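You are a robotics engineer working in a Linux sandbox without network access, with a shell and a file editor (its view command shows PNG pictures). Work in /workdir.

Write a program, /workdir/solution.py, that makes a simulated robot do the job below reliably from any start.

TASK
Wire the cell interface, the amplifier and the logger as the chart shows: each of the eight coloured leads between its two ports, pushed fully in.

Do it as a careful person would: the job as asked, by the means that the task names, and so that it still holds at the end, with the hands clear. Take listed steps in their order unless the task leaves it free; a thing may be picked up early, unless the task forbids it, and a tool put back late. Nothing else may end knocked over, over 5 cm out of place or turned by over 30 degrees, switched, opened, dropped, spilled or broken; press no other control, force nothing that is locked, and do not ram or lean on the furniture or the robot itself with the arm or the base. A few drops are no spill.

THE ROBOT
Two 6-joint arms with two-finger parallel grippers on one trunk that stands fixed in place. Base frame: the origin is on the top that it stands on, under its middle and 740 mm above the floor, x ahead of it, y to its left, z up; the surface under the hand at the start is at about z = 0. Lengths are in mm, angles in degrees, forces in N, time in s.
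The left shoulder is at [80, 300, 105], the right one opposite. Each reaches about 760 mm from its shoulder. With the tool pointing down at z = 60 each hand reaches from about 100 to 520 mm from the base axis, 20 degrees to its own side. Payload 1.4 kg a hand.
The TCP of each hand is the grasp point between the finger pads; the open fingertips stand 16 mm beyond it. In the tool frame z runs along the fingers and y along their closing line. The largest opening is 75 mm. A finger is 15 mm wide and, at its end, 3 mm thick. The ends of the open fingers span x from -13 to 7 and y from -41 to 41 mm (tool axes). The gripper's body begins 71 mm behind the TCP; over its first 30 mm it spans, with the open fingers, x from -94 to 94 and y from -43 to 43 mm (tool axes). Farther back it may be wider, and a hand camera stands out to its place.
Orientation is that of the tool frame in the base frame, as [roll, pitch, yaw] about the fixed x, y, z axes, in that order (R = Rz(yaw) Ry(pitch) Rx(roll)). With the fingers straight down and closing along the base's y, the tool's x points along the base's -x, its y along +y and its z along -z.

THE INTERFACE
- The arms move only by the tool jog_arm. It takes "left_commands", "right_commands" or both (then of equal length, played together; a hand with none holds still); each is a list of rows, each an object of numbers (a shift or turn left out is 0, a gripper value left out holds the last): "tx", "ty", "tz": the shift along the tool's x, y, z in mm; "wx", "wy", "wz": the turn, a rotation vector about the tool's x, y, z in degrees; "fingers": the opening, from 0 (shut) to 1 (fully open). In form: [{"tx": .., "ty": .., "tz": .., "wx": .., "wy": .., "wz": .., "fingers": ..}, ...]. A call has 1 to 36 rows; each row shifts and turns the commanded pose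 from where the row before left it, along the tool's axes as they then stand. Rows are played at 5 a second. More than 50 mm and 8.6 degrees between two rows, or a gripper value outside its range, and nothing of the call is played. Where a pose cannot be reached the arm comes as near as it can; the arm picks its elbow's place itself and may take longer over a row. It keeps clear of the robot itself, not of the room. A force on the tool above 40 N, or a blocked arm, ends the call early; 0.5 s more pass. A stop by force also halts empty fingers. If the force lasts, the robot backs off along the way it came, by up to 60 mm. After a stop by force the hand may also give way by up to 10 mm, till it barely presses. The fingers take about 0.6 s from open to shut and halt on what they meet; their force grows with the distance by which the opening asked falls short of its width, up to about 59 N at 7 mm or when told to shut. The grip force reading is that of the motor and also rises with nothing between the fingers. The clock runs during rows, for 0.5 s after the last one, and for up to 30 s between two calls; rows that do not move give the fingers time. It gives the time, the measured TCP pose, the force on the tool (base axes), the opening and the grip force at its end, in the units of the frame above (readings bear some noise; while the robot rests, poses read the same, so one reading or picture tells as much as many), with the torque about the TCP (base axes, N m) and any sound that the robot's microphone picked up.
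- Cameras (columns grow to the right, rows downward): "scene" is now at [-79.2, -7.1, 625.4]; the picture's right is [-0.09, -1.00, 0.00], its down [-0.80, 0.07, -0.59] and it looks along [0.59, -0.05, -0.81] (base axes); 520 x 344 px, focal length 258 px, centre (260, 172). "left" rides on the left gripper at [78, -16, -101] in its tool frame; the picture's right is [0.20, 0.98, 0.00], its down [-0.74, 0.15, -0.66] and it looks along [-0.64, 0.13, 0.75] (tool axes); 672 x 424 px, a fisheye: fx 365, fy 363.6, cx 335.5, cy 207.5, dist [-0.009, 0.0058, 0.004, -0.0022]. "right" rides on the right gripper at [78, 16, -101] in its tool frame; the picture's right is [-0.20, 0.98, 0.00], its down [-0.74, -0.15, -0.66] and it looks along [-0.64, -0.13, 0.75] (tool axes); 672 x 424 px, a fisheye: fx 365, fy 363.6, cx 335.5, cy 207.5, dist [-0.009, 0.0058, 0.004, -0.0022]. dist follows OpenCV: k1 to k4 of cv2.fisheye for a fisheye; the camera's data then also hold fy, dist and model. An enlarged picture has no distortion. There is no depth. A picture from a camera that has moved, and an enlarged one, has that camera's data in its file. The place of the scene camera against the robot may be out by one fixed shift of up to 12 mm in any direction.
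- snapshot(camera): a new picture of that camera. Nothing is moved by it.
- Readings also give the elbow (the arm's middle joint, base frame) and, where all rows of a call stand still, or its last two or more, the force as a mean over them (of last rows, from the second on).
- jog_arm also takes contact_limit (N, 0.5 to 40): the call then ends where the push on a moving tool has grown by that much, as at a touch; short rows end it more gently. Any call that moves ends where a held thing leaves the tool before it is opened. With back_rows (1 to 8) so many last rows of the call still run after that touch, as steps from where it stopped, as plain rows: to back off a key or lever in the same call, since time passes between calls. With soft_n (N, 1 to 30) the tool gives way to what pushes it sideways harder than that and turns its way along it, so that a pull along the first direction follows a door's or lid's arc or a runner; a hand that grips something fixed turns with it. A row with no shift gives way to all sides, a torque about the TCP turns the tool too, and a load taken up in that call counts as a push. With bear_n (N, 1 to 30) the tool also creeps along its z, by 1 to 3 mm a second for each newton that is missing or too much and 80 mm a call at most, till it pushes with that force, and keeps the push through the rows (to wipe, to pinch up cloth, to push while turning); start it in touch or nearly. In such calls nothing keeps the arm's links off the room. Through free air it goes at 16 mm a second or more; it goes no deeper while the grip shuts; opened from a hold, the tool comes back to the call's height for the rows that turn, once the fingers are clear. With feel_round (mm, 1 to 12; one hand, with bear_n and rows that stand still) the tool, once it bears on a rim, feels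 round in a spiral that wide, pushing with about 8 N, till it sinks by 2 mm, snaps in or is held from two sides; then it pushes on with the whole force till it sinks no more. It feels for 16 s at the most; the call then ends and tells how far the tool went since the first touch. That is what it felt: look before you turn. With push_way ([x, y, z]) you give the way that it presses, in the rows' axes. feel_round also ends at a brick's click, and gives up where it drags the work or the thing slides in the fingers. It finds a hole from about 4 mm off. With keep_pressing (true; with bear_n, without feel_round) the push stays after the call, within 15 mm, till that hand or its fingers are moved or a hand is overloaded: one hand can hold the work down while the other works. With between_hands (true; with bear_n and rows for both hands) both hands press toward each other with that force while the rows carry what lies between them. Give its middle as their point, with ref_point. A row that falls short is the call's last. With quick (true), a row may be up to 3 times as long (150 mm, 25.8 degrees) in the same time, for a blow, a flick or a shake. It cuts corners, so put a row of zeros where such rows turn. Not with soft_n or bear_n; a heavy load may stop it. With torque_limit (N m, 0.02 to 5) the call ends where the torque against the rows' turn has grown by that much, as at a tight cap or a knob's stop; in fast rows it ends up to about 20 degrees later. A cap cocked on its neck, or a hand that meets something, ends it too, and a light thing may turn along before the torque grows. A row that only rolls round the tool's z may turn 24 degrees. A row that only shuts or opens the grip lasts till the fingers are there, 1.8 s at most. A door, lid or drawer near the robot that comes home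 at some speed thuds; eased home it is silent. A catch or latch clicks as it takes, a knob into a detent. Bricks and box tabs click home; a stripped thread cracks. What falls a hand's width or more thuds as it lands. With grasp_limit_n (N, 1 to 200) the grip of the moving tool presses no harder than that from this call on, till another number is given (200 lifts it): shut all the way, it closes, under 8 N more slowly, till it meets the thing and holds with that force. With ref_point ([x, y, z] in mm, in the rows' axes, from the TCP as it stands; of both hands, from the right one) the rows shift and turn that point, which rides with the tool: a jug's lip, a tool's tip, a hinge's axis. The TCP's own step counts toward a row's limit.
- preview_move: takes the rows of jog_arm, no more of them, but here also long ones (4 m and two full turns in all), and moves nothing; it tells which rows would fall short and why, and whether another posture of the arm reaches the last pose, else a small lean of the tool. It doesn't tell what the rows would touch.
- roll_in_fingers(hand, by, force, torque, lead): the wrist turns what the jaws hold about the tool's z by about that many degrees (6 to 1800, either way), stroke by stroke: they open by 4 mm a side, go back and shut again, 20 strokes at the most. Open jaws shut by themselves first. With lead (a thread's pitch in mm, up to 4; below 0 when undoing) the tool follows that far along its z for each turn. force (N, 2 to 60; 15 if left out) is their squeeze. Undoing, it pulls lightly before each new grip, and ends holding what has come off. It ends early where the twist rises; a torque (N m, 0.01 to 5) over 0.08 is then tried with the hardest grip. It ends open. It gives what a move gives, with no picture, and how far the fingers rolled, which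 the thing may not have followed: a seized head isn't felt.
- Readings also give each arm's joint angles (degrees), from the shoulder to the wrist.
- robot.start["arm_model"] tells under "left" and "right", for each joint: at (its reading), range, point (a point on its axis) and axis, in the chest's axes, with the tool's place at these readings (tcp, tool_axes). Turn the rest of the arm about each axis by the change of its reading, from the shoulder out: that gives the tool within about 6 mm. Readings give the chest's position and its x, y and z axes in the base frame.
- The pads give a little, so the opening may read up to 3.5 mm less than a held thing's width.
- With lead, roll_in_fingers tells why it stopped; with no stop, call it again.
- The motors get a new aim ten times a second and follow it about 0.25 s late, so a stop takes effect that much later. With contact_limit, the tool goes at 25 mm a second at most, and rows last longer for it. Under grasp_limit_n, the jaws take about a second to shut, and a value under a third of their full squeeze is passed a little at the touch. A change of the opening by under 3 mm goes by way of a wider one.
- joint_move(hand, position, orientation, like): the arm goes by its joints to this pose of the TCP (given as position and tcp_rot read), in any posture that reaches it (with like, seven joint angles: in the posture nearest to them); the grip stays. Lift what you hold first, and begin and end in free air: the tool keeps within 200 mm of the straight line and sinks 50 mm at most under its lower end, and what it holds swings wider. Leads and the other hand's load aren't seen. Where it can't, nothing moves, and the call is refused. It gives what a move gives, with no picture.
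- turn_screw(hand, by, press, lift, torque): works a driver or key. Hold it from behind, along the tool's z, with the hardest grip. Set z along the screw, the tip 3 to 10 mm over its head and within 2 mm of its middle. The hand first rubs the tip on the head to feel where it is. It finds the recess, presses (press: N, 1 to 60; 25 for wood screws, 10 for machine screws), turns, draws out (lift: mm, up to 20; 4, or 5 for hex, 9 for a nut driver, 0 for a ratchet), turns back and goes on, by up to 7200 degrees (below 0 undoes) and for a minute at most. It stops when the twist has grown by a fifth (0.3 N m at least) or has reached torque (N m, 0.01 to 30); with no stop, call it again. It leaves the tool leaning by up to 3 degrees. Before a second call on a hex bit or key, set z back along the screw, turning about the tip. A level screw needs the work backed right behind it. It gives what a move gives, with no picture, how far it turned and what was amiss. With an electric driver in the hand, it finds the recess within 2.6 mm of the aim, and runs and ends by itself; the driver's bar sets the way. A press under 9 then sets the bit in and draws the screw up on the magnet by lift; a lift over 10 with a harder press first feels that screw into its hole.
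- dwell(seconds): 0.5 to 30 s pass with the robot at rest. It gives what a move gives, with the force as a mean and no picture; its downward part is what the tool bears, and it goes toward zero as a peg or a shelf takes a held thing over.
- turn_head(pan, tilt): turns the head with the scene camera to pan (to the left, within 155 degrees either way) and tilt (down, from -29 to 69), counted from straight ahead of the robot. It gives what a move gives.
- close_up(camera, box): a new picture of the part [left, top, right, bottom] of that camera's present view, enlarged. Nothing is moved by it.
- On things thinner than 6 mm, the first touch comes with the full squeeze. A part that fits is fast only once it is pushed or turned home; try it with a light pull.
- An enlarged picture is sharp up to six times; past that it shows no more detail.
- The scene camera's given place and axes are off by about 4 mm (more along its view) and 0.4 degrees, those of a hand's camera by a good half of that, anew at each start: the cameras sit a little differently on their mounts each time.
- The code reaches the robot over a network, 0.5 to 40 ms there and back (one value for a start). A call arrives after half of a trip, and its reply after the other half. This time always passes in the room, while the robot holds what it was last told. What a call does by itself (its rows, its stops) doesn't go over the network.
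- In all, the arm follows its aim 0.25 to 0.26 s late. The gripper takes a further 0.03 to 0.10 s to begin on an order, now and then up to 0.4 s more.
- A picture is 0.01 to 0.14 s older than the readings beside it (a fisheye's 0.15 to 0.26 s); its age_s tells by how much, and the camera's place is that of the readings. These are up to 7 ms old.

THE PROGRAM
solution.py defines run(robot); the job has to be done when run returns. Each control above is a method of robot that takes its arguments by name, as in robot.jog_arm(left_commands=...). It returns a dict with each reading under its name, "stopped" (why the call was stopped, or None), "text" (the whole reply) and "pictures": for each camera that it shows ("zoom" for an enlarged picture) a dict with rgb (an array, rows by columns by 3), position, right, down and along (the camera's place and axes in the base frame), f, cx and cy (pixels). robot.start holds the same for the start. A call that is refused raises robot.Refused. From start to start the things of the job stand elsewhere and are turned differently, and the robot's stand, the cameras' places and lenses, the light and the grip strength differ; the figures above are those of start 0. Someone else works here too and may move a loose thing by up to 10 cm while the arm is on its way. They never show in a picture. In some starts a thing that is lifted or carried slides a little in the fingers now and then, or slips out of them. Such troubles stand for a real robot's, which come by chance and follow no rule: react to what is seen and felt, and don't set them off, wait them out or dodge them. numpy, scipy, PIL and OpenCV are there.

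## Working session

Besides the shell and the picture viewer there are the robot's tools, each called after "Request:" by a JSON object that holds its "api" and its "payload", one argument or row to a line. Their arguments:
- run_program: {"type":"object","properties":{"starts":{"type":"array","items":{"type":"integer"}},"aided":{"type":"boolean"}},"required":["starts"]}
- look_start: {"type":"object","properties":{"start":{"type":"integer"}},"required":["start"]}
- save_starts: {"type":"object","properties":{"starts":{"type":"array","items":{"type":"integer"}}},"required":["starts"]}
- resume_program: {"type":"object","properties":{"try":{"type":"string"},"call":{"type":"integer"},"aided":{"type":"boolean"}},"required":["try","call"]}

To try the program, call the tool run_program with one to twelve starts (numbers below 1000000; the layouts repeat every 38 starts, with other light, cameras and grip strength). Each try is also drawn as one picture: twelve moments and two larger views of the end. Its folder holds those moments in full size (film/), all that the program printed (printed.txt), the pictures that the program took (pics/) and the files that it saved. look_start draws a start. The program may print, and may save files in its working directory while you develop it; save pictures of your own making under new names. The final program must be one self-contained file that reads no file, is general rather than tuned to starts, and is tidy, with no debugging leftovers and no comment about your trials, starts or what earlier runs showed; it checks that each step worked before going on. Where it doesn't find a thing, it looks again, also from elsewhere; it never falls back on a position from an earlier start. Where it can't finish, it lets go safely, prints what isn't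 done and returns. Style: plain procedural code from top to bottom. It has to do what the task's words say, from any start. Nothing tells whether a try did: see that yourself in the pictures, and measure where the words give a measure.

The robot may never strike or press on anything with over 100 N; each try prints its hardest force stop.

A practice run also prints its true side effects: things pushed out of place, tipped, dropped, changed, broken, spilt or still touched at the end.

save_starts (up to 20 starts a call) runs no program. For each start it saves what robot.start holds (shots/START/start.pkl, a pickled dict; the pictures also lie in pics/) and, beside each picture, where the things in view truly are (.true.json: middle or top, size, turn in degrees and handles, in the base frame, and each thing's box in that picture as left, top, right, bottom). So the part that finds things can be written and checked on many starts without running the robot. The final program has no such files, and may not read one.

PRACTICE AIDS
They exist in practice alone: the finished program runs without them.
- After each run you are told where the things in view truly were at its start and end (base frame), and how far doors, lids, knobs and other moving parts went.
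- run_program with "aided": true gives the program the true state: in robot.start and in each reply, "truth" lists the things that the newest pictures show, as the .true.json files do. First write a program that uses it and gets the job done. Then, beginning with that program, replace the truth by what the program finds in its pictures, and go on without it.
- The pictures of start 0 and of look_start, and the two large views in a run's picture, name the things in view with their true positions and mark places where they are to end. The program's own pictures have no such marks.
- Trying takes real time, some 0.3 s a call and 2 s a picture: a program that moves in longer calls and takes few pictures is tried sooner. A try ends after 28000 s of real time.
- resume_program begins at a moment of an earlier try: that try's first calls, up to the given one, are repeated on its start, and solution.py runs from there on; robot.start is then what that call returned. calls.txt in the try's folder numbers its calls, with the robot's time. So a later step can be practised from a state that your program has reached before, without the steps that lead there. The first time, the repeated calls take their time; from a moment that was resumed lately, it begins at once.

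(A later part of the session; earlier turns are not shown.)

```bash
cd /workdir; cat parts/p3_belief.py
```

```text
# ---------------------------------------------------------------- calibration

# One Kalman filter holds, for each arm, the offsets of its joints, their sag under the hand's weight and
# the error of its camera's mount; then the error of the scene camera; then x, y and heading of each box.
ARM_AT, MOUNT_AT, BOXES_AT = {'left': 0, 'right': 18}, {'left': 12, 'right': 30, 'scene': 36}, 42
ARM_DOUBT = [1.5, 2, 2, 2, 2, 2.5] + [1] * 6 + [0.7, 0.7, 1, 0.25, 0.25, 0.25]
FIRST_DOUBT = ARM_DOUBT * 2 + [7, 7, 8, 0.5, 0.5, 0.5] + [30, 30, 8] * 3


def joint_errors(belief, hand, q):
    offsets, sags = belief[ARM_AT[hand]:ARM_AT[hand] + 12].reshape(2, 6)
    return offsets + sags * jacobian(hand, q, [-30, 0, -110])[2] / 300


def true_pose(belief, hand, read):
    q = joints_for(hand, read)
    return forward(hand, q + joint_errors(belief, hand, q))


def reading_for(belief, hand, T):
    """What the arm reads when its tool truly is at T."""
    q = joints_for(hand, T)
    return forward(hand, q - joint_errors(belief, hand, q - joint_errors(belief, hand, q)))


def where(job, hand):
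    return true_pose(job.belief, hand, read_pose(job.reply, hand))


def camera_pose(job, belief, picture):
    camera = picture['camera']
    error = from_vector(belief[MOUNT_AT[camera]:MOUNT_AT[camera] + 6])
    if camera == 'scene':
        return given_pose(picture) @ error
    return true_pose(belief, camera, picture['read']) @ job.mount[camera] @ error


def port_pose(belief, port):
    x, y, heading = belief[BOXES_AT + 3 * port[0]:][:3]
    return level_pose([x, y, PORT_Z], heading) @ pose(place=[0, -PITCH * port[1], 0])


def seat_pose(job, port):
    """The pose of a plug that is fully in."""
    return port_pose(job.belief, port) @ pose(place=[-COLLAR, 0, 0])


def learn(job, picture, port, seen, information):
    """Corrects the belief by the pose at which a picture showed a port."""
    measured = inverse(picture['pose']) @ seen

    def miss(belief):
        return to_vector(inverse(measured) @ inverse(camera_pose(job, belief, picture)) @ port_pose(belief, port))

    belief, at = job.belief, MOUNT_AT[picture['camera']]
    for _ in range(2):
        missed = miss(belief)
        slopes = np.array([miss(belief + nudge) - missed for nudge in 0.01 * np.eye(len(belief))]).T / 0.01
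        play = slopes[:, at:at + 6] * ([0.6, 0.6, 0.6, 0.3, 0.3, 0.3] if picture['camera'] in SIDE else 0.03)
        noise = (2 * np.linalg.inv(information + 1e-3 * np.eye(6)) + play @ play.T
                 + np.diag([0.5, 0.2, 0.5, 0.3, 1.0, 0.4]) ** 2)
        gain = job.doubt @ slopes.T @ np.linalg.inv(slopes @ job.doubt @ slopes.T + noise)
        belief = job.belief - gain @ (missed - slopes @ (belief - job.belief))
    job.belief, job.doubt = belief, job.doubt - gain @ slopes @ job.doubt


# ---------------------------------------------------------------- the view from the head

TABLE = grid_of(np.arange(0, 560), np.arange(-780, 781), [HALF])[:, :, 0]


def scene_view(job, region, focus=900):
    """One sharp picture of a region (a list of points), pieced together from enlargements."""
    whole = dict(job.robot.snapshot(camera='scene')['pictures']['scene'], camera='scene')
    whole['pose'] = camera_pose(job, job.belief, whole)
    size, zoom = np.array(whole['rgb'].shape[1::-1]), focus / whole['f']
    at, last = pixels(whole, region) * zoom, np.floor(size * zoom - size)
    low = np.clip(at.min(0), 0, last).astype(int)
    high = np.clip(at.max(0) - size, low, last).astype(int)
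    view = dict(whole, rgb=np.zeros((*(high - low + size)[::-1], 3), np.uint8), f=focus,
                cx=whole['cx'] * zoom - low[0], cy=whole['cy'] * zoom - low[1])
    for corner in points_of(*[np.linspace(a, b, int(np.ceil((b - a) / (n - 6))) + 1)
                              for a, b, n in zip(low, high, size)]):
        tile = job.robot.close_up(camera='scene', box=(np.r_[corner, corner + size] / zoom).tolist())
        tile = tile['pictures']['zoom']
        scale = focus / tile['f']
        place = np.array([[scale, 0, view['cx'] - scale * tile['cx']], [0, scale, view['cy'] - scale * tile['cy']]])
        cv2.warpAffine(tile['rgb'], place, view['rgb'].shape[1::-1], view['rgb'], cv2.INTER_LINEAR,
                       cv2.BORDER_TRANSPARENT)
    return view


def table_view(job):
    sides = (-750, 750) if job.wall is None else (job.wall, job.wall + 1200)
    return scene_view(job, [[x, y, z] for x, z in ((25, 0), (500, 90)) for y in sides])


def find_boxes(view):
    """The poses of the three boxes, by the rows of discs on their panels; None if one is missing."""
    step, field = 1.5, edge_field(view, 1.2)
    spots = grid_of(np.arange(280, 540, step), np.arange(-540, 580, step), [PORT_Z])[:, :, 0]
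    discs = {}
    for heading in range(-30, 31, 15):
        T, outline = level_pose((0, 0, 0), heading), disc_outline([0], 20)
        score = np.hstack([edge_scores(view, field, T, outline, strip.reshape(-1, 3)).reshape(strip.shape[:2])
                           for strip in np.array_split(spots, 24, axis=1)])
        discs[heading] = cv2.GaussianBlur(cv2.dilate(score, np.ones((3, 3))), (0, 0), 0.8)
    light = sum(sample(logarithm(view, 1.5).mean(2), pixels(view, spots + [0, y, 0])) for y in (-7, 7)) / 2

    def at_port(image, heading, place):
        way = turn(z=heading)[1::-1, 1] * PITCH / step
        return cv2.warpAffine(image, np.c_[np.eye(2), place * way], image.shape[::-1])

    boxes = {}
    for box in (AMPLIFIER, INTERFACE, LOGGER):
        allowed, best = 1, 0.7
        if box != AMPLIFIER:
            beside = apply(inverse(boxes[AMPLIFIER]), spots)
            gap = beside[..., 1] - 5 * PITCH if box == INTERFACE else -beside[..., 1] - 7 * PITCH
            allowed = (gap > 35) & (gap < 160) & (abs(beside[..., 0]) < 120)
        for heading in range(-36, 37):
            score = np.mean([at_port(discs[round(heading / 15) * 15], heading, k) for k in range(PORTS[box])], 0)
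            if box == AMPLIFIER:   # its last two discs are white and black
                score += 0.15 * np.clip(at_port(light, heading, 6) - at_port(light, heading, 7), 0, 1)
            score *= allowed
            if score.max() > best:
                best, boxes[box] = score.max(), level_pose(spots.reshape(-1, 3)[score.argmax()], heading)
        if box not in boxes:
            return None
    return boxes


def find_wall(view):
    """The y of the line where the table meets the wall on the right."""
    strip = TABLE[200:, :420] * [1, 1, 0]
    at = pixels(view, strip)
    slope = abs(cv2.Sobel(sample(logarithm(view, 1.0).mean(2), at), -1, 1, 0))
    return strip[0, np.median(slope * (at[..., 0] < view['rgb'].shape[1] - 5), axis=0).argmax(), 1]


def hidden_table(job, view):
    """Where the boxes or the plugs in them hide the table, and where the robot's black and white parts do."""
    rack = [apply(port_pose(job.belief, (box, 0)), points_of(*box_span(box).T)) for box in range(3)]
    rack += [apply(seat_pose(job, port), points_of([-14, 16], [-8, 8], [-8, 8])) for port in job.seated]
    robot = [points_of([-50, 50], [-50, 50], [0, 40])]
    for hand, side in SIDE.items():
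        robot.append(np.concatenate([joint + points_of(*[[-38, 38]] * 3) for joint in links(hand, PARKED)[0][:2]]))
        robot.append(points_of([20, 97], [195 * side, 350 * side], [0, 5]))
        robot.append(points_of([-20, 118], [258 * side, 342 * side], [0, 140]))
    at = pixels(view, TABLE)
    outside = (TABLE[..., 1] < job.wall + 8) | (TABLE[..., 1] > job.wall + 1180)
    return (sample(1 - silhouettes(view, rack), at) == 0) | outside, sample(silhouettes(view, robot), at) > 0


def survey(job):
    """Looks at the table: the view, the colour of the bare table, and for each lead a map of where it lies."""
    view = table_view(job)
    above = sample(view['rgb'], pixels(view, TABLE))
    ground, (rack, robot) = cv2.medianBlur(above, 51), hidden_table(job, view)
    leads = {colour: (mask & ~rack & (~robot | (colour in HUES))).astype(np.float32)
             for colour, mask in colour_masks(above, ground).items()}
    return SimpleNamespace(view=view, ground=ground, leads=leads)


def find_plugs(job, table, colour):
    """The loose plugs of a lead."""
    filled, found, plugs = cv2.GaussianBlur(table.leads[colour], (0, 0), 5), [], []
    shifts = points_of(steps(6, 1.5), steps(6, 1.5), [0])
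    while filled.max() > 0.48 and len(found) < 10:
        spot = np.unravel_index(filled.argmax(), filled.shape)
        cv2.circle(filled, spot[::-1], 19, 0, -1)
        near = crop(table.view, TABLE[spot], 60)
        field, mask = edge_field(near, 1.0), colour_masks(near['rgb'], table.ground[spot])[colour].astype(np.float32)
        T = search_plug(near, field, mask, [level_pose(TABLE[spot], h) for h in range(0, 360, 12)], shifts)[0][1]
        found.append(search_plug(near, field, mask, [T @ pose(turn(z=h)) for h in steps(9, 3)], shifts / 3, 1.0)[0])
    for score, T in sorted(found, key=lambda pair: -pair[0]):
        if score > 1.15 and all(np.linalg.norm(T[:3, 3] - other.pose[:3, 3]) > 15 for other in plugs):
            plugs.append(SimpleNamespace(colour=colour, pose=T, score=score))
    return plugs[:sum(port not in job.seated for port in CHART[colour])]


def on_table(image, points):
    """The values of a map of the table at some points."""
    return sample(image, (np.asarray(points) - TABLE[0, 0])[None, :, 1::-1])[0]


# ---------------------------------------------------------------- the view from a hand

FINGER = np.array([(7, 16, 3), (-5, 16, 3), (7, -12, 7), (-31, -12, 7), (7, -56, 25), (-52, -34, 16)])  # x, z, thick


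def hand_view(job, hand, point, half):
    """An enlarged picture from a hand's camera, round a point given in the tool's frame."""
    whole = job.robot.start['pictures'][hand]
    way = apply(inverse(job.mount[hand]), point)
    aside = np.hypot(way[0], way[1]) + 1e-9
    middle = way[:2] / aside * np.arctan2(aside, way[2]) * whole['f'] + [whole['cx'], whole['cy']]
    middle = np.clip(middle, half, np.array(whole['rgb'].shape[1::-1]) - half)
    picture = job.robot.close_up(camera=hand, box=np.r_[middle - half, middle + half].tolist())['pictures']['zoom']
    picture = dict(picture, camera=hand, read=given_pose(picture) @ inverse(job.given_mount[hand]))
    return dict(picture, pose=camera_pose(job, job.belief, picture), tool=true_pose(job.belief, hand, picture['read']))


def measure_mount(job, hand):
    """Finds where a hand's camera truly sits, by the tips of the open fingers against the wall."""
    tips = np.array([[7, 39.2, 16], [7, -39.2, 16]])
    picture = dict(hand_view(job, hand, tips.mean(0), 150), pose=job.mount[hand])
    grey, sums, targets = cv2.GaussianBlur(picture['rgb'].mean(2), (0, 0), 1), 0, 0
    for tip, (u, v) in zip(tips, pixels(picture, tips).astype(int)):
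        left, top = max(u - 60, 0), max(v - 60, 0)
        window = grey[top:v + 60, left:u + 60]
        dark = window < (np.median(window[:10]) + np.percentile(window, 2)) / 2
        row = np.argmax(dark.sum(1) >= 4)
        if row == 0:
            return
        column = np.nonzero(dark[row:row + 4])[1].mean()
        ray = job.mount[hand][:3, :3] @ [left + column - picture['cx'], top + row - picture['cy'], picture['f']]
        across = np.eye(3) - np.outer(ray, ray) / (ray @ ray)
        sums, targets = sums + across, targets + across @ tip
    place = np.linalg.solve(sums, targets)
    if np.linalg.norm(place - job.mount[hand][:3, 3]) < 12:
        job.mount[hand] = pose(job.mount[hand][:3, :3], place)


def unhidden(job, picture, T, outline, plugs=()):
    """The part of an outline at the pose T that neither the fingers nor these plugs hide."""
    half = job.reply[picture['camera'] + '_gripper_width'] / 2
    solids = [apply(picture['tool'], [(x, side * (half + y), z) for x, z, thick in FINGER for y in (0, thick)])
              for side in (1, -1)]
    solids += [apply(plug, points_of([-12, 15], [-7.5, 7.5], [-7.5, 7.5])) for plug in plugs]
    shown = sample(1 - silhouettes(picture, solids), pixels(picture, apply(T, outline[0]))[None])[0] > 0
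    return outline[0][shown], outline[1][shown]


def sight_port(job, picture, port, expected, reach, plugs=()):
    """The pose of a port in a hand's picture, and the information on it. reach: how far off it may be."""
    plugs = [*plugs, *(expected @ inverse(port_pose(job.belief, port)) @ seat_pose(job, other)
                       for other in job.seated)]
    places = np.arange(PORTS[port[0]]) - port[1]
    outline = unhidden(job, picture, expected, disc_outline(places, 16 if reach > 15 else 40), plugs)
    if len(outline[0]) < 12:
        raise Trouble('the panel is hidden')
    step = 1.5 if reach > 15 else 0.5
    scale = picture['f'] / np.linalg.norm(eye_of(picture, expected))
    field = edge_field(picture, 0.7 * step * scale)
    shifts = points_of([0], steps(reach, step), steps(reach, step)) @ expected[:3, :3].T
    toward = -eye_of(picture, expected) / np.linalg.norm(eye_of(picture, expected))
    best = -1
    for depth, roll in points_of(steps(reach / 2, 3 * reach / 8 + 2), steps(reach / 6, 2)):
        T = expected @ pose(turn(*(roll * toward)), depth * toward)
        scores = edge_scores(picture, field, T, outline, shifts)
        if scores.max() > best:
            best, found = scores.max(), shifted(T, shifts[scores.argmax()])
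    outline = unhidden(job, picture, found, disc_outline(places, 60), plugs)
    loose = reach / 10 + 0.7
    found, information, share = fit_edges(picture, found, outline, (6, 4, 3, 2, 2), [5] * 3 + [loose] * 3, dark=True)
    if share < 0.4:
        raise Trouble('the panel is not seen well')
    return found, information


def fit_plug(job, picture, mask, poses, shifts, give):
    """Searches the poses with the shifts for a plug and fits the best finds; returns a score and the pose."""
    scale = picture['f'] / np.linalg.norm(eye_of(picture, poses[0]))
    fine, fitted = edge_field(picture, 0.2 * scale, True), []
    for _, T in search_plug(picture, edge_field(picture, 0.45 * scale, True), mask, poses, shifts, 1.5)[:4]:
        for reaches in ((10, 7, 5), (4, 3, 2, 2)):
            outline = unhidden(job, picture, T, plug_outline(eye_of(picture, T), 0.7))
            if len(outline[0]) > 40:
                T = fit_edges(picture, T, outline, reaches, give)[0]
        fitted.append(T)
    return search_plug(picture, fine, None, fitted, np.zeros((1, 3)), 0.7)[0]


def sight_lying_plug(job, picture, plug):
    """The pose of a plug on the table in a hand's picture. It may lie tilted on another lead."""
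    around = apply(plug.pose, points_of(steps(30, 5), [-25, -20, -15, 15, 20, 25], [-HALF]))
    ground = np.median(sample(picture['rgb'], pixels(picture, around)[None])[0], axis=0)
    masks = colour_masks(picture['rgb'], ground)
    mask = masks[plug.colour] if plug.colour != 'white' else ~np.any([masks[c] for c in masks if c != 'white'], 0)
    mask = 0.4 * cv2.GaussianBlur(mask.astype(np.float32), (0, 0), 2)
    shifts = points_of(steps(14, 0.8), steps(12, 0.8), [0]) @ plug.pose[:3, :3].T
    best = (0, None)
    for tilts in ([(0, 0)], points_of(steps(30, 15), steps(12, 12))):
        poses = [plug.pose @ pose(turn(z=h) @ turn(y=pitch) @ turn(x=roll))
                 for roll, pitch in tilts for h in steps(18, 6 if len(tilts) == 1 else 9)]
        best = max(best, fit_plug(job, picture, mask, poses, shifts, (3, 3, 3, 6, 5, 5)), key=lambda pair: pair[0])
        if best[0] > 0.55:
            break
    if best[0] < 0.36:
        raise Trouble('the plug is not where it was')
    return best[1]


def sight_held_plug(job, picture, grip):
    """The pose of the held plug in the tool's frame: its place by its back, its tilt by the far edge of its top."""
    start = picture['tool'] @ grip
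    picture = crop(picture, start[:3, 3], 150)
    field, eye = edge_field(picture, 1.5, True), eye_of(picture, start)
    points, tangents = plug_outline(eye, 0.7)
    back = tuple(part[abs(points[:, 0] + 11) < 1.1] for part in (points, tangents))
    shifts, best = points_of([0], steps(2, 0.2), steps(6, 0.2)) @ start[:3, :3].T, -1
    for depth in steps(8, 2):
        T = start @ pose(place=-depth * eye / np.linalg.norm(eye))
        scores = edge_scores(picture, field, T, back, shifts) - 0.0006 * depth ** 2
        if scores.max() > best:
            best, found = scores.max(), shifted(T, shifts[scores.argmax()])
    found = fit_edges(picture, found, back, (3, 2, 2), (2, 1, 2, 0.7, 0.1, 0.1))[0]
    far, hinge = (points_of([10], steps(4.5, 0.5), [HALF]), np.tile([0, 1.0, 0], (19, 1))), pose(place=[-10, 0, HALF])
    tilted = {pitch: found @ hinge @ pose(turn(y=pitch)) @ inverse(hinge) for pitch in steps(14, 0.25)}
    T = tilted[max(tilted, key=lambda pitch: edge_scores(picture, field, tilted[pitch], far, np.zeros((1, 3)))[0]
                   * (0.45 + 0.55 * np.exp(-(pitch / 5) ** 2)) * (eye_of(picture, tilted[pitch])[2] > HALF + 5))]
    outline = unhidden(job, picture, T, plug_outline(eye_of(picture, T), 0.5))
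    if best < 0.33 or len(outline[0]) < 40:
        raise Trouble('the plug is not seen well in the fingers')
    return inverse(picture['tool']) @ fit_edges(picture, T, outline, (2, 2), (2, 1, 2, 0.7, 3, 0.4))[0]
```

```bash
cd /workdir; cat parts/p4_motion.py parts/p5_handling.py
```

```text
# ---------------------------------------------------------------- moving

def hand_balls(hand, opening, grip):
    """Balls (x, y, z, radius) that fill the hand and the plug that it holds, in the tool's frame."""
    finger = [(5, 14, 2), (-4, 14, 2), (4, 2, 3), (-15, 2, 3), (3, -12, 4), (-12, -12, 4), (-27, -12, 4),
              (-1, -34, 8), (-22, -34, 8), (-44, -34, 8), (-5, -56, 12), (-30, -56, 12), (-56, -56, 12), (-82, -62, 12)]
    balls = [(x, side * (opening / 2 + r), z, r) for x, z, r in finger for side in (1, -1)]
    balls += points_of(np.linspace(-88, 1, 5), np.linspace(-37, 37, 4), [-77, -95], [7]).tolist()
    balls += [(-44, 0, -125, 38), (-44, 0, -165, 42), (15, 0, -118, 10), (45, -8 * SIDE[hand], -112, 10),
              (78, -16 * SIDE[hand], -101, 18)]
    if grip is not None:
        balls += [(*apply(grip, [x, 0, 0]), r) for x, r in ((-15, 6), (-4, 9), (6, 9), (19, 3), (TIP - 2, 2))]
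    return np.array(balls)


def obstacles(job):
    """All that an arm must keep off, as blocks: inverse poses, middles and half sizes. The bases come last."""
    blocks = [(port_pose(job.belief, (box, 0)), box_span(box)) for box in range(3)]
    blocks += [(port_pose(job.belief, port), [[-48, -8, -12], [0, 8, 8]]) for port in job.seated]
    behind = port_pose(job.belief, (AMPLIFIER, 0))[0, 3] + BOX_DEPTH
    spans = [[[behind, -2000, 0], [2000, 2000, 2000]], [[-2000, -2000, 0], [2000, job.wall + 10, 2000]],
             [[-40, -40, 0], [40, 40, 2000]], [[-140, -90, 540], [40, 90, 2000]]]
    spans += [[[5, 300 * side - 50, 0], [118, 300 * side + 50, 145]] for side in SIDE.values()]
    blocks += [(np.eye(4), span) for span in spans]
    spans = np.array([span for _, span in blocks], float)
    return np.array([inverse(T) for T, _ in blocks]), spans.mean(1), (spans[:, 1] - spans[:, 0]) / 2


def room(blocks, hand, q, balls):
    """The least distance of the arm from the blocks, and the least height of its hand."""
    points, T = links(hand, q)
    upper = np.linspace(points[0], points[1], 5)[1:]
    centres = np.r_[upper, np.linspace(points[1], points[2], 6)[1:], points[3:], apply(T, balls[:, :3])]
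    radii = np.r_[40, 40, 40, 50, np.full(6, 48), balls[:, 3]]
    local = np.einsum('bij,nj->bni', blocks[0][:, :3, :3], centres) + blocks[0][:, None, :3, 3]
    beyond = abs(local - blocks[1][:, None]) - blocks[2][:, None]
    distances = np.linalg.norm(np.maximum(beyond, 0), axis=2) + np.minimum(beyond.max(2), 0) - radii
    distances[-2:, :len(upper)] = np.inf
    return distances.min(), (centres[:, 2] - radii).min()


def workable(hand, q, spare=0):
    """Whether the joints are in range, the elbow is bent and the wrist is well off the axis of the base."""
    out = (links(hand, q)[0][3] - links(hand, q)[0][0]) @ turn(z=q[0])[:, 0] + 20
    return q[2] > 24 and out > 45 and np.all((q > JOINT_LOW + spare) & (q < JOINT_HIGH - spare))


def reach_joints(job, hand, T):
    """The joint angles for a true pose; None if the arm cannot work there."""
    q = joints_for(hand, T)
    return q if q[2] > 24 and workable(hand, q - joint_errors(job.belief, hand, q)) else None


def fits(job, blocks, hand, poses, balls, margin=3.0):
    for T in poses:
        q = reach_joints(job, hand, T)
        if q is None or room(blocks, hand, q, balls)[0] < margin:
            return False
    return True


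def row_count(A, B, pace):
    step = to_vector(inverse(A) @ B)
    return max(np.linalg.norm(step[:3]) / pace, np.linalg.norm(step[3:]) / 7.5)


def play(job, hand, aims, pace=45, opening=None, rest=1, free=True, **options):
    """Commands the poses one after the other, along straight lines of at most pace mm a row.

    free: nothing holds the tool, so that it has to arrive.
    """
    poses = [job.aim[hand]]
    for aim in aims:
        last = poses[-1]
        count, step = int(row_count(last, aim, pace)) + 1, to_vector(inverse(last) @ aim)
        poses += [last @ from_vector(step * k / count) for k in range(1, count + 1)]
    poses += poses[-1:] * rest
    rows = [dict(zip(('tx', 'ty', 'tz', 'wx', 'wy', 'wz'), to_vector(inverse(A) @ B).tolist()))
            for A, B in zip(poses, poses[1:])]
    if opening is not None:
        rows[0]['fingers'] = opening / FULL_OPENING
    for first in range(0, len(rows), 36):
        job.reply = job.robot.jog_arm(**{hand + '_commands': rows[first:first + 36]}, **options)
        if job.reply['stopped']:
            job.aim[hand] = read_pose(job.reply, hand)
            if not options:
                raise Trouble(f"the {hand} arm was stopped: {job.reply['stopped']}")
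            return
    job.aim[hand] = poses[-1]
    trailing = to_vector(inverse(poses[-1]) @ read_pose(job.reply, hand))
    if free and np.linalg.norm(trailing[:3]) > 16:
        raise Trouble(f'the {hand} arm fell short')
    if free and aims and np.linalg.norm(trailing[:3]) < 9:   # later commands make up for what the arm trails by
        job.aim[hand] = poses[-1] @ from_vector(0.45 * trailing)


def move(job, hand, goals, pace=10, **options):
    """A short move along straight lines through true poses."""
    play(job, hand, [reading_for(job.belief, hand, T) for T in goals], pace, **options)
    return where(job, hand)


def set_fingers(job, hand, opening):
    play(job, hand, [], opening=opening, rest=3, free=False)
    return job.reply[hand + '_gripper_width']


def sweep(hand, stops, pace):
    """Joint angles from stop to stop, one set a row."""
    path = []
    for a, b in zip(stops, stops[1:]):
        probes = [forward(hand, q) for q in np.linspace(a, b, 6)]
        count = int(5.2 * max(row_count(A, B, pace) for A, B in zip(probes, probes[1:]))) + 1
        path += list(np.linspace(a, b, count + 1)[1:])
    return path


def detours(job, hand, start, goal):
    """Lists of stops between two postures, the plainest first."""
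    yield []
    for lift in (30, 70, 120):
        raised = [reach_joints(job, hand, shifted(forward(hand, q), [-0.5 * lift, 0, lift])) for q in (start, goal)]
        raised = [q for q in raised if q is not None]
        yield from [[q] for q in raised] + [raised]
    chance = np.random.default_rng(0)
    for spread in np.linspace(0.1, 1, 200):
        yield [start + (goal - start) * share + spread * (chance.uniform(0, 0.5) * (PARKED - start)
                                                          + chance.normal(0, 20, 6)) for share in (0.2, 0.8)]


def route(job, hand, start, goal, balls, pace, allowed=None):
    """Joint angles, one set a row, that lead clear of all things; None if there is no such way."""
    blocks = obstacles(job)
    least = np.min([(12, 60)] + [np.array(room(blocks, hand, q, balls)) - 1.5 for q in (start, goal)], axis=0)
    for stops in detours(job, hand, start, goal):
        if all(workable(hand, q, 4) for q in stops):
            path = sweep(hand, [start, *stops, goal], pace)
            if all(np.all(room(blocks, hand, q, balls) >= least) and (allowed is None or allowed(forward(hand, q)))
                   for q in path):
                return path
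    return None


def travel(job, hand, goals, opening=None, anchor=None):
    """Takes the tool through true poses, clear of all things; a held plug stays within its lead of the anchor."""
    grip = job.grip[hand]
    balls = hand_balls(hand, max(job.reply[hand + '_gripper_width'], opening or 0), grip)
    stops = [joints_for(hand, T) for T in (where(job, hand), *goals)]

    def slack(T):
        return np.inf if anchor is None else CABLE - np.linalg.norm(apply(T @ grip, [TAIL, 0, 0]) - anchor)

    tightest, path = min(0, slack(where(job, hand)) - 3), []
    for start, goal in zip(stops, stops[1:]):
        part = route(job, hand, start, goal, balls, 42 if grip is None else 24, lambda T: slack(T) >= tightest)
        if part is None:
            raise Trouble(f'the {hand} arm finds no free way')
        path += part
    play(job, hand, [reading_for(job.belief, hand, forward(hand, q)) for q in path], 48, opening)


def park(job, hand):
    travel(job, hand, [forward(hand, PARKED)])


# ---------------------------------------------------------------- handling a plug

FULL_DEPTH = TIP - COLLAR


def grasp_pose(plug, twist, lean, gap=3.2):
    """The tool on a plug, turned against it by twist, with the fingertips gap above the plug's underside."""
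    heading = heading_of(plug) + twist
    T = tool_pose(plug[:3, 3], heading, lean)
    corner = turn(z=heading) @ [0.2 * (lean - LEAN) - 1, 0, gap - HALF]
    return shifted(T, corner - T[:3, :3] @ [7, 0, 16])


def grip_after(plug, twist, T):
    """The pose of a plug in the tool's frame, once the fingers at T have shut on it and squared it."""
    pitch = -np.degrees(np.arcsin(plug[2, 0]))
    heading = heading_of(plug) + (twist + 90) % 180 - 90
    return inverse(T) @ pose(turn(z=heading) @ turn(y=pitch), plug[:3, 3])


def opening_for(twist):
    return 25 + 0.3 * abs((twist + 90) % 180 - 90)


def hover(T):
    """The tool straight above T, high enough to pass over the leads that hang from the ports."""
    return shifted(T, [0, 0, max(0, 84 - T[2, 3])])


def at_depth(port, depth, rise=0.0):
    """The pose of a plug whose tip is so deep in the port with this pose."""
    return port @ pose(place=[depth - TIP, 0, rise])


def staged(port):
    return at_depth(port, -18, 12)


USUAL_GRIP = inverse(grasp_pose(np.eye(4), 0, LEAN))


def holds_plug(job, hand):
    return 11.3 < job.reply[hand + '_gripper_width'] < 14.6


def look_down(job, hand, point, heading, distance, opening):
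    """Takes a picture of a point with the hand's camera, steeply from above and behind."""
    ahead = np.array([78, 0, -101]) + distance * np.array([-0.36, 0, 0.93])
    blocks, balls = obstacles(job), hand_balls(hand, opening, None)
    for farther, swing, lean in points_of([0, 25], [0, 15, -15], [18, 30, 42, 5]):
        T = tool_pose(point + [0, 0, farther], heading + swing, lean) @ pose(place=-ahead)
        if fits(job, blocks, hand, [T], balls, 8):
            travel(job, hand, [T], opening)
            return hand_view(job, hand, apply(inverse(where(job, hand)), point), 90)
    raise Trouble('the hand cannot get there to look')


def grasp(job, hand, plug, twist, lean, gap):
    """Comes down on a plug at this pose and shuts the fingers on it."""
    opening, T = opening_for(twist), grasp_pose(plug, twist, lean, gap)
    if not fits(job, obstacles(job), hand, [T], hand_balls(hand, opening, None), 1.0):
        raise Trouble('there is no room for the hand')
    move(job, hand, [hover(T), shifted(T, [0, 0, 16])], 16, opening=opening)
    for _ in range(2):
        off = move(job, hand, [T], 5, free=False, contact_limit=18)[:3, 3] - T[:3, 3]
        if np.linalg.norm(off) < 2.2:
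            break
    if off[2] > 4.5:
        raise Trouble('something is under the fingers')
    T = where(job, hand)
    width = set_fingers(job, hand, 0)
    if not holds_plug(job, hand):
        raise Trouble(f'the fingers shut on {width} mm')
    job.grip[hand] = grip_after(plug, twist, T)


def pick(job, hand, plug, twist, lean, gap):
    picture = look_down(job, hand, plug.pose[:3, 3], heading_of(plug.pose) + twist, 170, opening_for(twist))
    grasp(job, hand, sight_lying_plug(job, picture, plug), twist, lean, gap)
    move(job, hand, [hover(where(job, hand))], 14, rest=0)
    if not holds_plug(job, hand):
        raise Trouble('the plug slipped out')


def lay_down(job, hand, spot, anchor):
    """Lays the held plug on the table at the pose spot."""
    T = shifted(spot, [0, 0, 2.5]) @ inverse(job.grip[hand])
    travel(job, hand, [hover(T)], anchor=anchor)
    move(job, hand, [shifted(T, [0, 0, 16])], 14, rest=0)
    move(job, hand, [T], 5, free=False, contact_limit=18)
    set_fingers(job, hand, 28)
    job.grip[hand] = None


def carry(job, hand, plugs, pace):
    """Takes the held plug along straight lines through these poses."""
    move(job, hand, [plug @ inverse(job.grip[hand]) for plug in plugs], pace)


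def sight_both(job, hand, port, last, reach):
    """Looks at the held plug and its port, last seen at last: the port's pose, and the pin's tip in its frame."""
    if not holds_plug(job, hand):
        raise Trouble('the plug slipped out')
    picture = hand_view(job, hand, USUAL_GRIP[:3, 3], 120)
    job.grip[hand] = sight_held_plug(job, picture, job.grip[hand])
    plug = picture['tool'] @ job.grip[hand]
    expected = pose(port_pose(job.belief, port)[:3, :3], last[:3, 3])
    seen = sight_port(job, picture, port, expected, reach, [plug])[0]
    return seen, apply(inverse(seen) @ plug, [TIP, 0, 0])


def press(job, hand, seen, depth, force, pace=6):
    """Takes the pin to a depth, with the soft joints wound up to give this force; tells whether it snapped home.

    A hard push slants downward, which keeps the box from sliding.
    """
    grip = job.grip[hand]
    q = joints_for(hand, reading_for(job.belief, hand, at_depth(seen, depth) @ inverse(grip)))
    push = seen[:3, :3] @ [force, 0, -SLANT * max(force - 3, 0)]
    torques = jacobian(hand, q, apply(grip, [TIP - 5, 0, 0])).T @ push
    play(job, hand, [forward(hand, q + np.degrees(torques / STIFFNESS))], pace, free=False)
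    return 'snap' in str(job.reply.get('heard'))


SLANT = 0.8


def pull_out(job, hand, port, seen):
    """Draws the pin straight back; tells whether it came clear of the port."""
    press(job, hand, seen, -10, -2, 4)
    return sight_both(job, hand, port, seen, 6)[1][0] < -2


def enter(job, hand, port):
    """Puts the pin of the held plug into the hole; returns the port's pose as seen from there."""
    seen, tip = sight_both(job, hand, port, port_pose(job.belief, port), 9)
    if not fits(job, obstacles(job), hand, [at_depth(seen, FULL_DEPTH) @ inverse(job.grip[hand])],
                hand_balls(hand, 14, None), -2.0):
        raise Trouble('the plug sits badly in the fingers')
    for by_feel in (False, True, False, True):
        for landing in range(4):
            carry(job, hand, [at_depth(seen, -4)], 6)
            seen, tip = sight_both(job, hand, port, seen, 5)
            if np.hypot(*tip[1:]) < 1.6 + 0.3 * landing:
                break
        if by_feel:
            way = (inverse(where(job, hand)) @ seen)[:3, 0]
            play(job, hand, [], rest=2, free=False, bear_n=8, feel_round=4, push_way=way.tolist())
            job.aim[hand] = read_pose(job.reply, hand)
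        else:
            press(job, hand, seen, 8, 3, 4)
        seen, tip = sight_both(job, hand, port, seen, 6)
        if tip[0] > 3.5 and np.hypot(*tip[1:]) < 3 or not pull_out(job, hand, port, seen):
            return seen @ pose(place=[0, tip[1], tip[2]])
    raise Trouble('the pin does not find the hole')


def push_home(job, hand, seen):
    """Pushes the plug on, no harder than it takes, and eases off again; tells whether it snapped home."""
    for force in (7, 10, 13, 16, 19, 22):
        snapped = press(job, hand, seen, 11, force)
        if snapped or apply(inverse(seen) @ where(job, hand) @ job.grip[hand], [TIP, 0, 0])[0] > FULL_DEPTH + 6:
            break
    if snapped:
        press(job, hand, seen, FULL_DEPTH, force)
    press(job, hand, seen, FULL_DEPTH if snapped else 11, 0, 12)
    return snapped


def shake_off(job, hand, port):
    """Dips the pin and draws it back, so that a lead that has got onto it drops off."""
    near = staged(port_pose(job.belief, port))
    ways = [[near, near @ pose(turn(y=dip), [-back, 0, 25]), near @ pose(place=[-back, 0, 45]),
             near @ pose(place=[0, 0, 45]), near] for dip, back in ((35, 40), (20, 25), (0, 10))]
    for way in ways:
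        if fits(job, obstacles(job), hand, [T @ inverse(job.grip[hand]) for T in way], hand_balls(hand, 14, None), 0):
            return carry(job, hand, way, 12)


def back_away(job, hand, port):
    set_fingers(job, hand, 24)
    job.grip[hand] = None
    move(job, hand, [shifted(where(job, hand), port_pose(job.belief, port)[:3, :3] @ [-14, 0, 36])], 12, rest=0)


def inspect(job, hand, port):
    """Looks at a port from above: the pose of the plug in it, and how deep it sits; None and 0 if it is empty."""
    expected = port_pose(job.belief, port)
    picture = look_down(job, hand, seat_pose(job, port)[:3, 3], heading_of(expected), 200, 30)
    seen, information = sight_port(job, picture, port, expected, 12, [seat_pose(job, port)])
    job.lessons.append((picture, port, seen, information))
    poses = [at_depth(seen, FULL_DEPTH) @ pose(turn(x=roll)) for roll in steps(42, 7)]
    shifts = points_of(np.arange(-11, 2, 0.5), steps(0.5, 0.5), [0]) @ seen[:3, :3].T
    score, T = fit_plug(job, picture, None, poses, shifts, (2, 0.3, 0.15, 4, 1.5, 1.5))
    return (T, apply(inverse(seen) @ T, [TIP, 0, 0])[0]) if score > 0.3 else (None, 0)


def seat(job, hand, colour, port):
    """Plugs in the plug that is held before its port, and lets go of it."""
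    for _ in range(3):
        seen = enter(job, hand, port)
        at = BOXES_AT + 3 * port[0]   # the push may shift the box
        job.doubt[at:at + 3, at:at + 3] += np.diag([1.5, 1.0, 0.4]) ** 2
        if push_home(job, hand, seen) or not pull_out(job, hand, port, seen):
            job.seated[port] = colour
            return back_away(job, hand, port)
        shake_off(job, hand, port)
    raise Trouble('the plug does not go in')


def plug_in(job, hand, colour, port, stops, anchor):
    """Carries the held plug by way of the stops (poses of it) to its port and pushes it in."""
    near = staged(port_pose(job.belief, port))
    travel(job, hand, [hover(stop @ inverse(job.grip[hand])) for stop in (*stops, near)], anchor=anchor)
    carry(job, hand, [near], 12)
    seat(job, hand, colour, port)
    inspect(job, hand, port)
```

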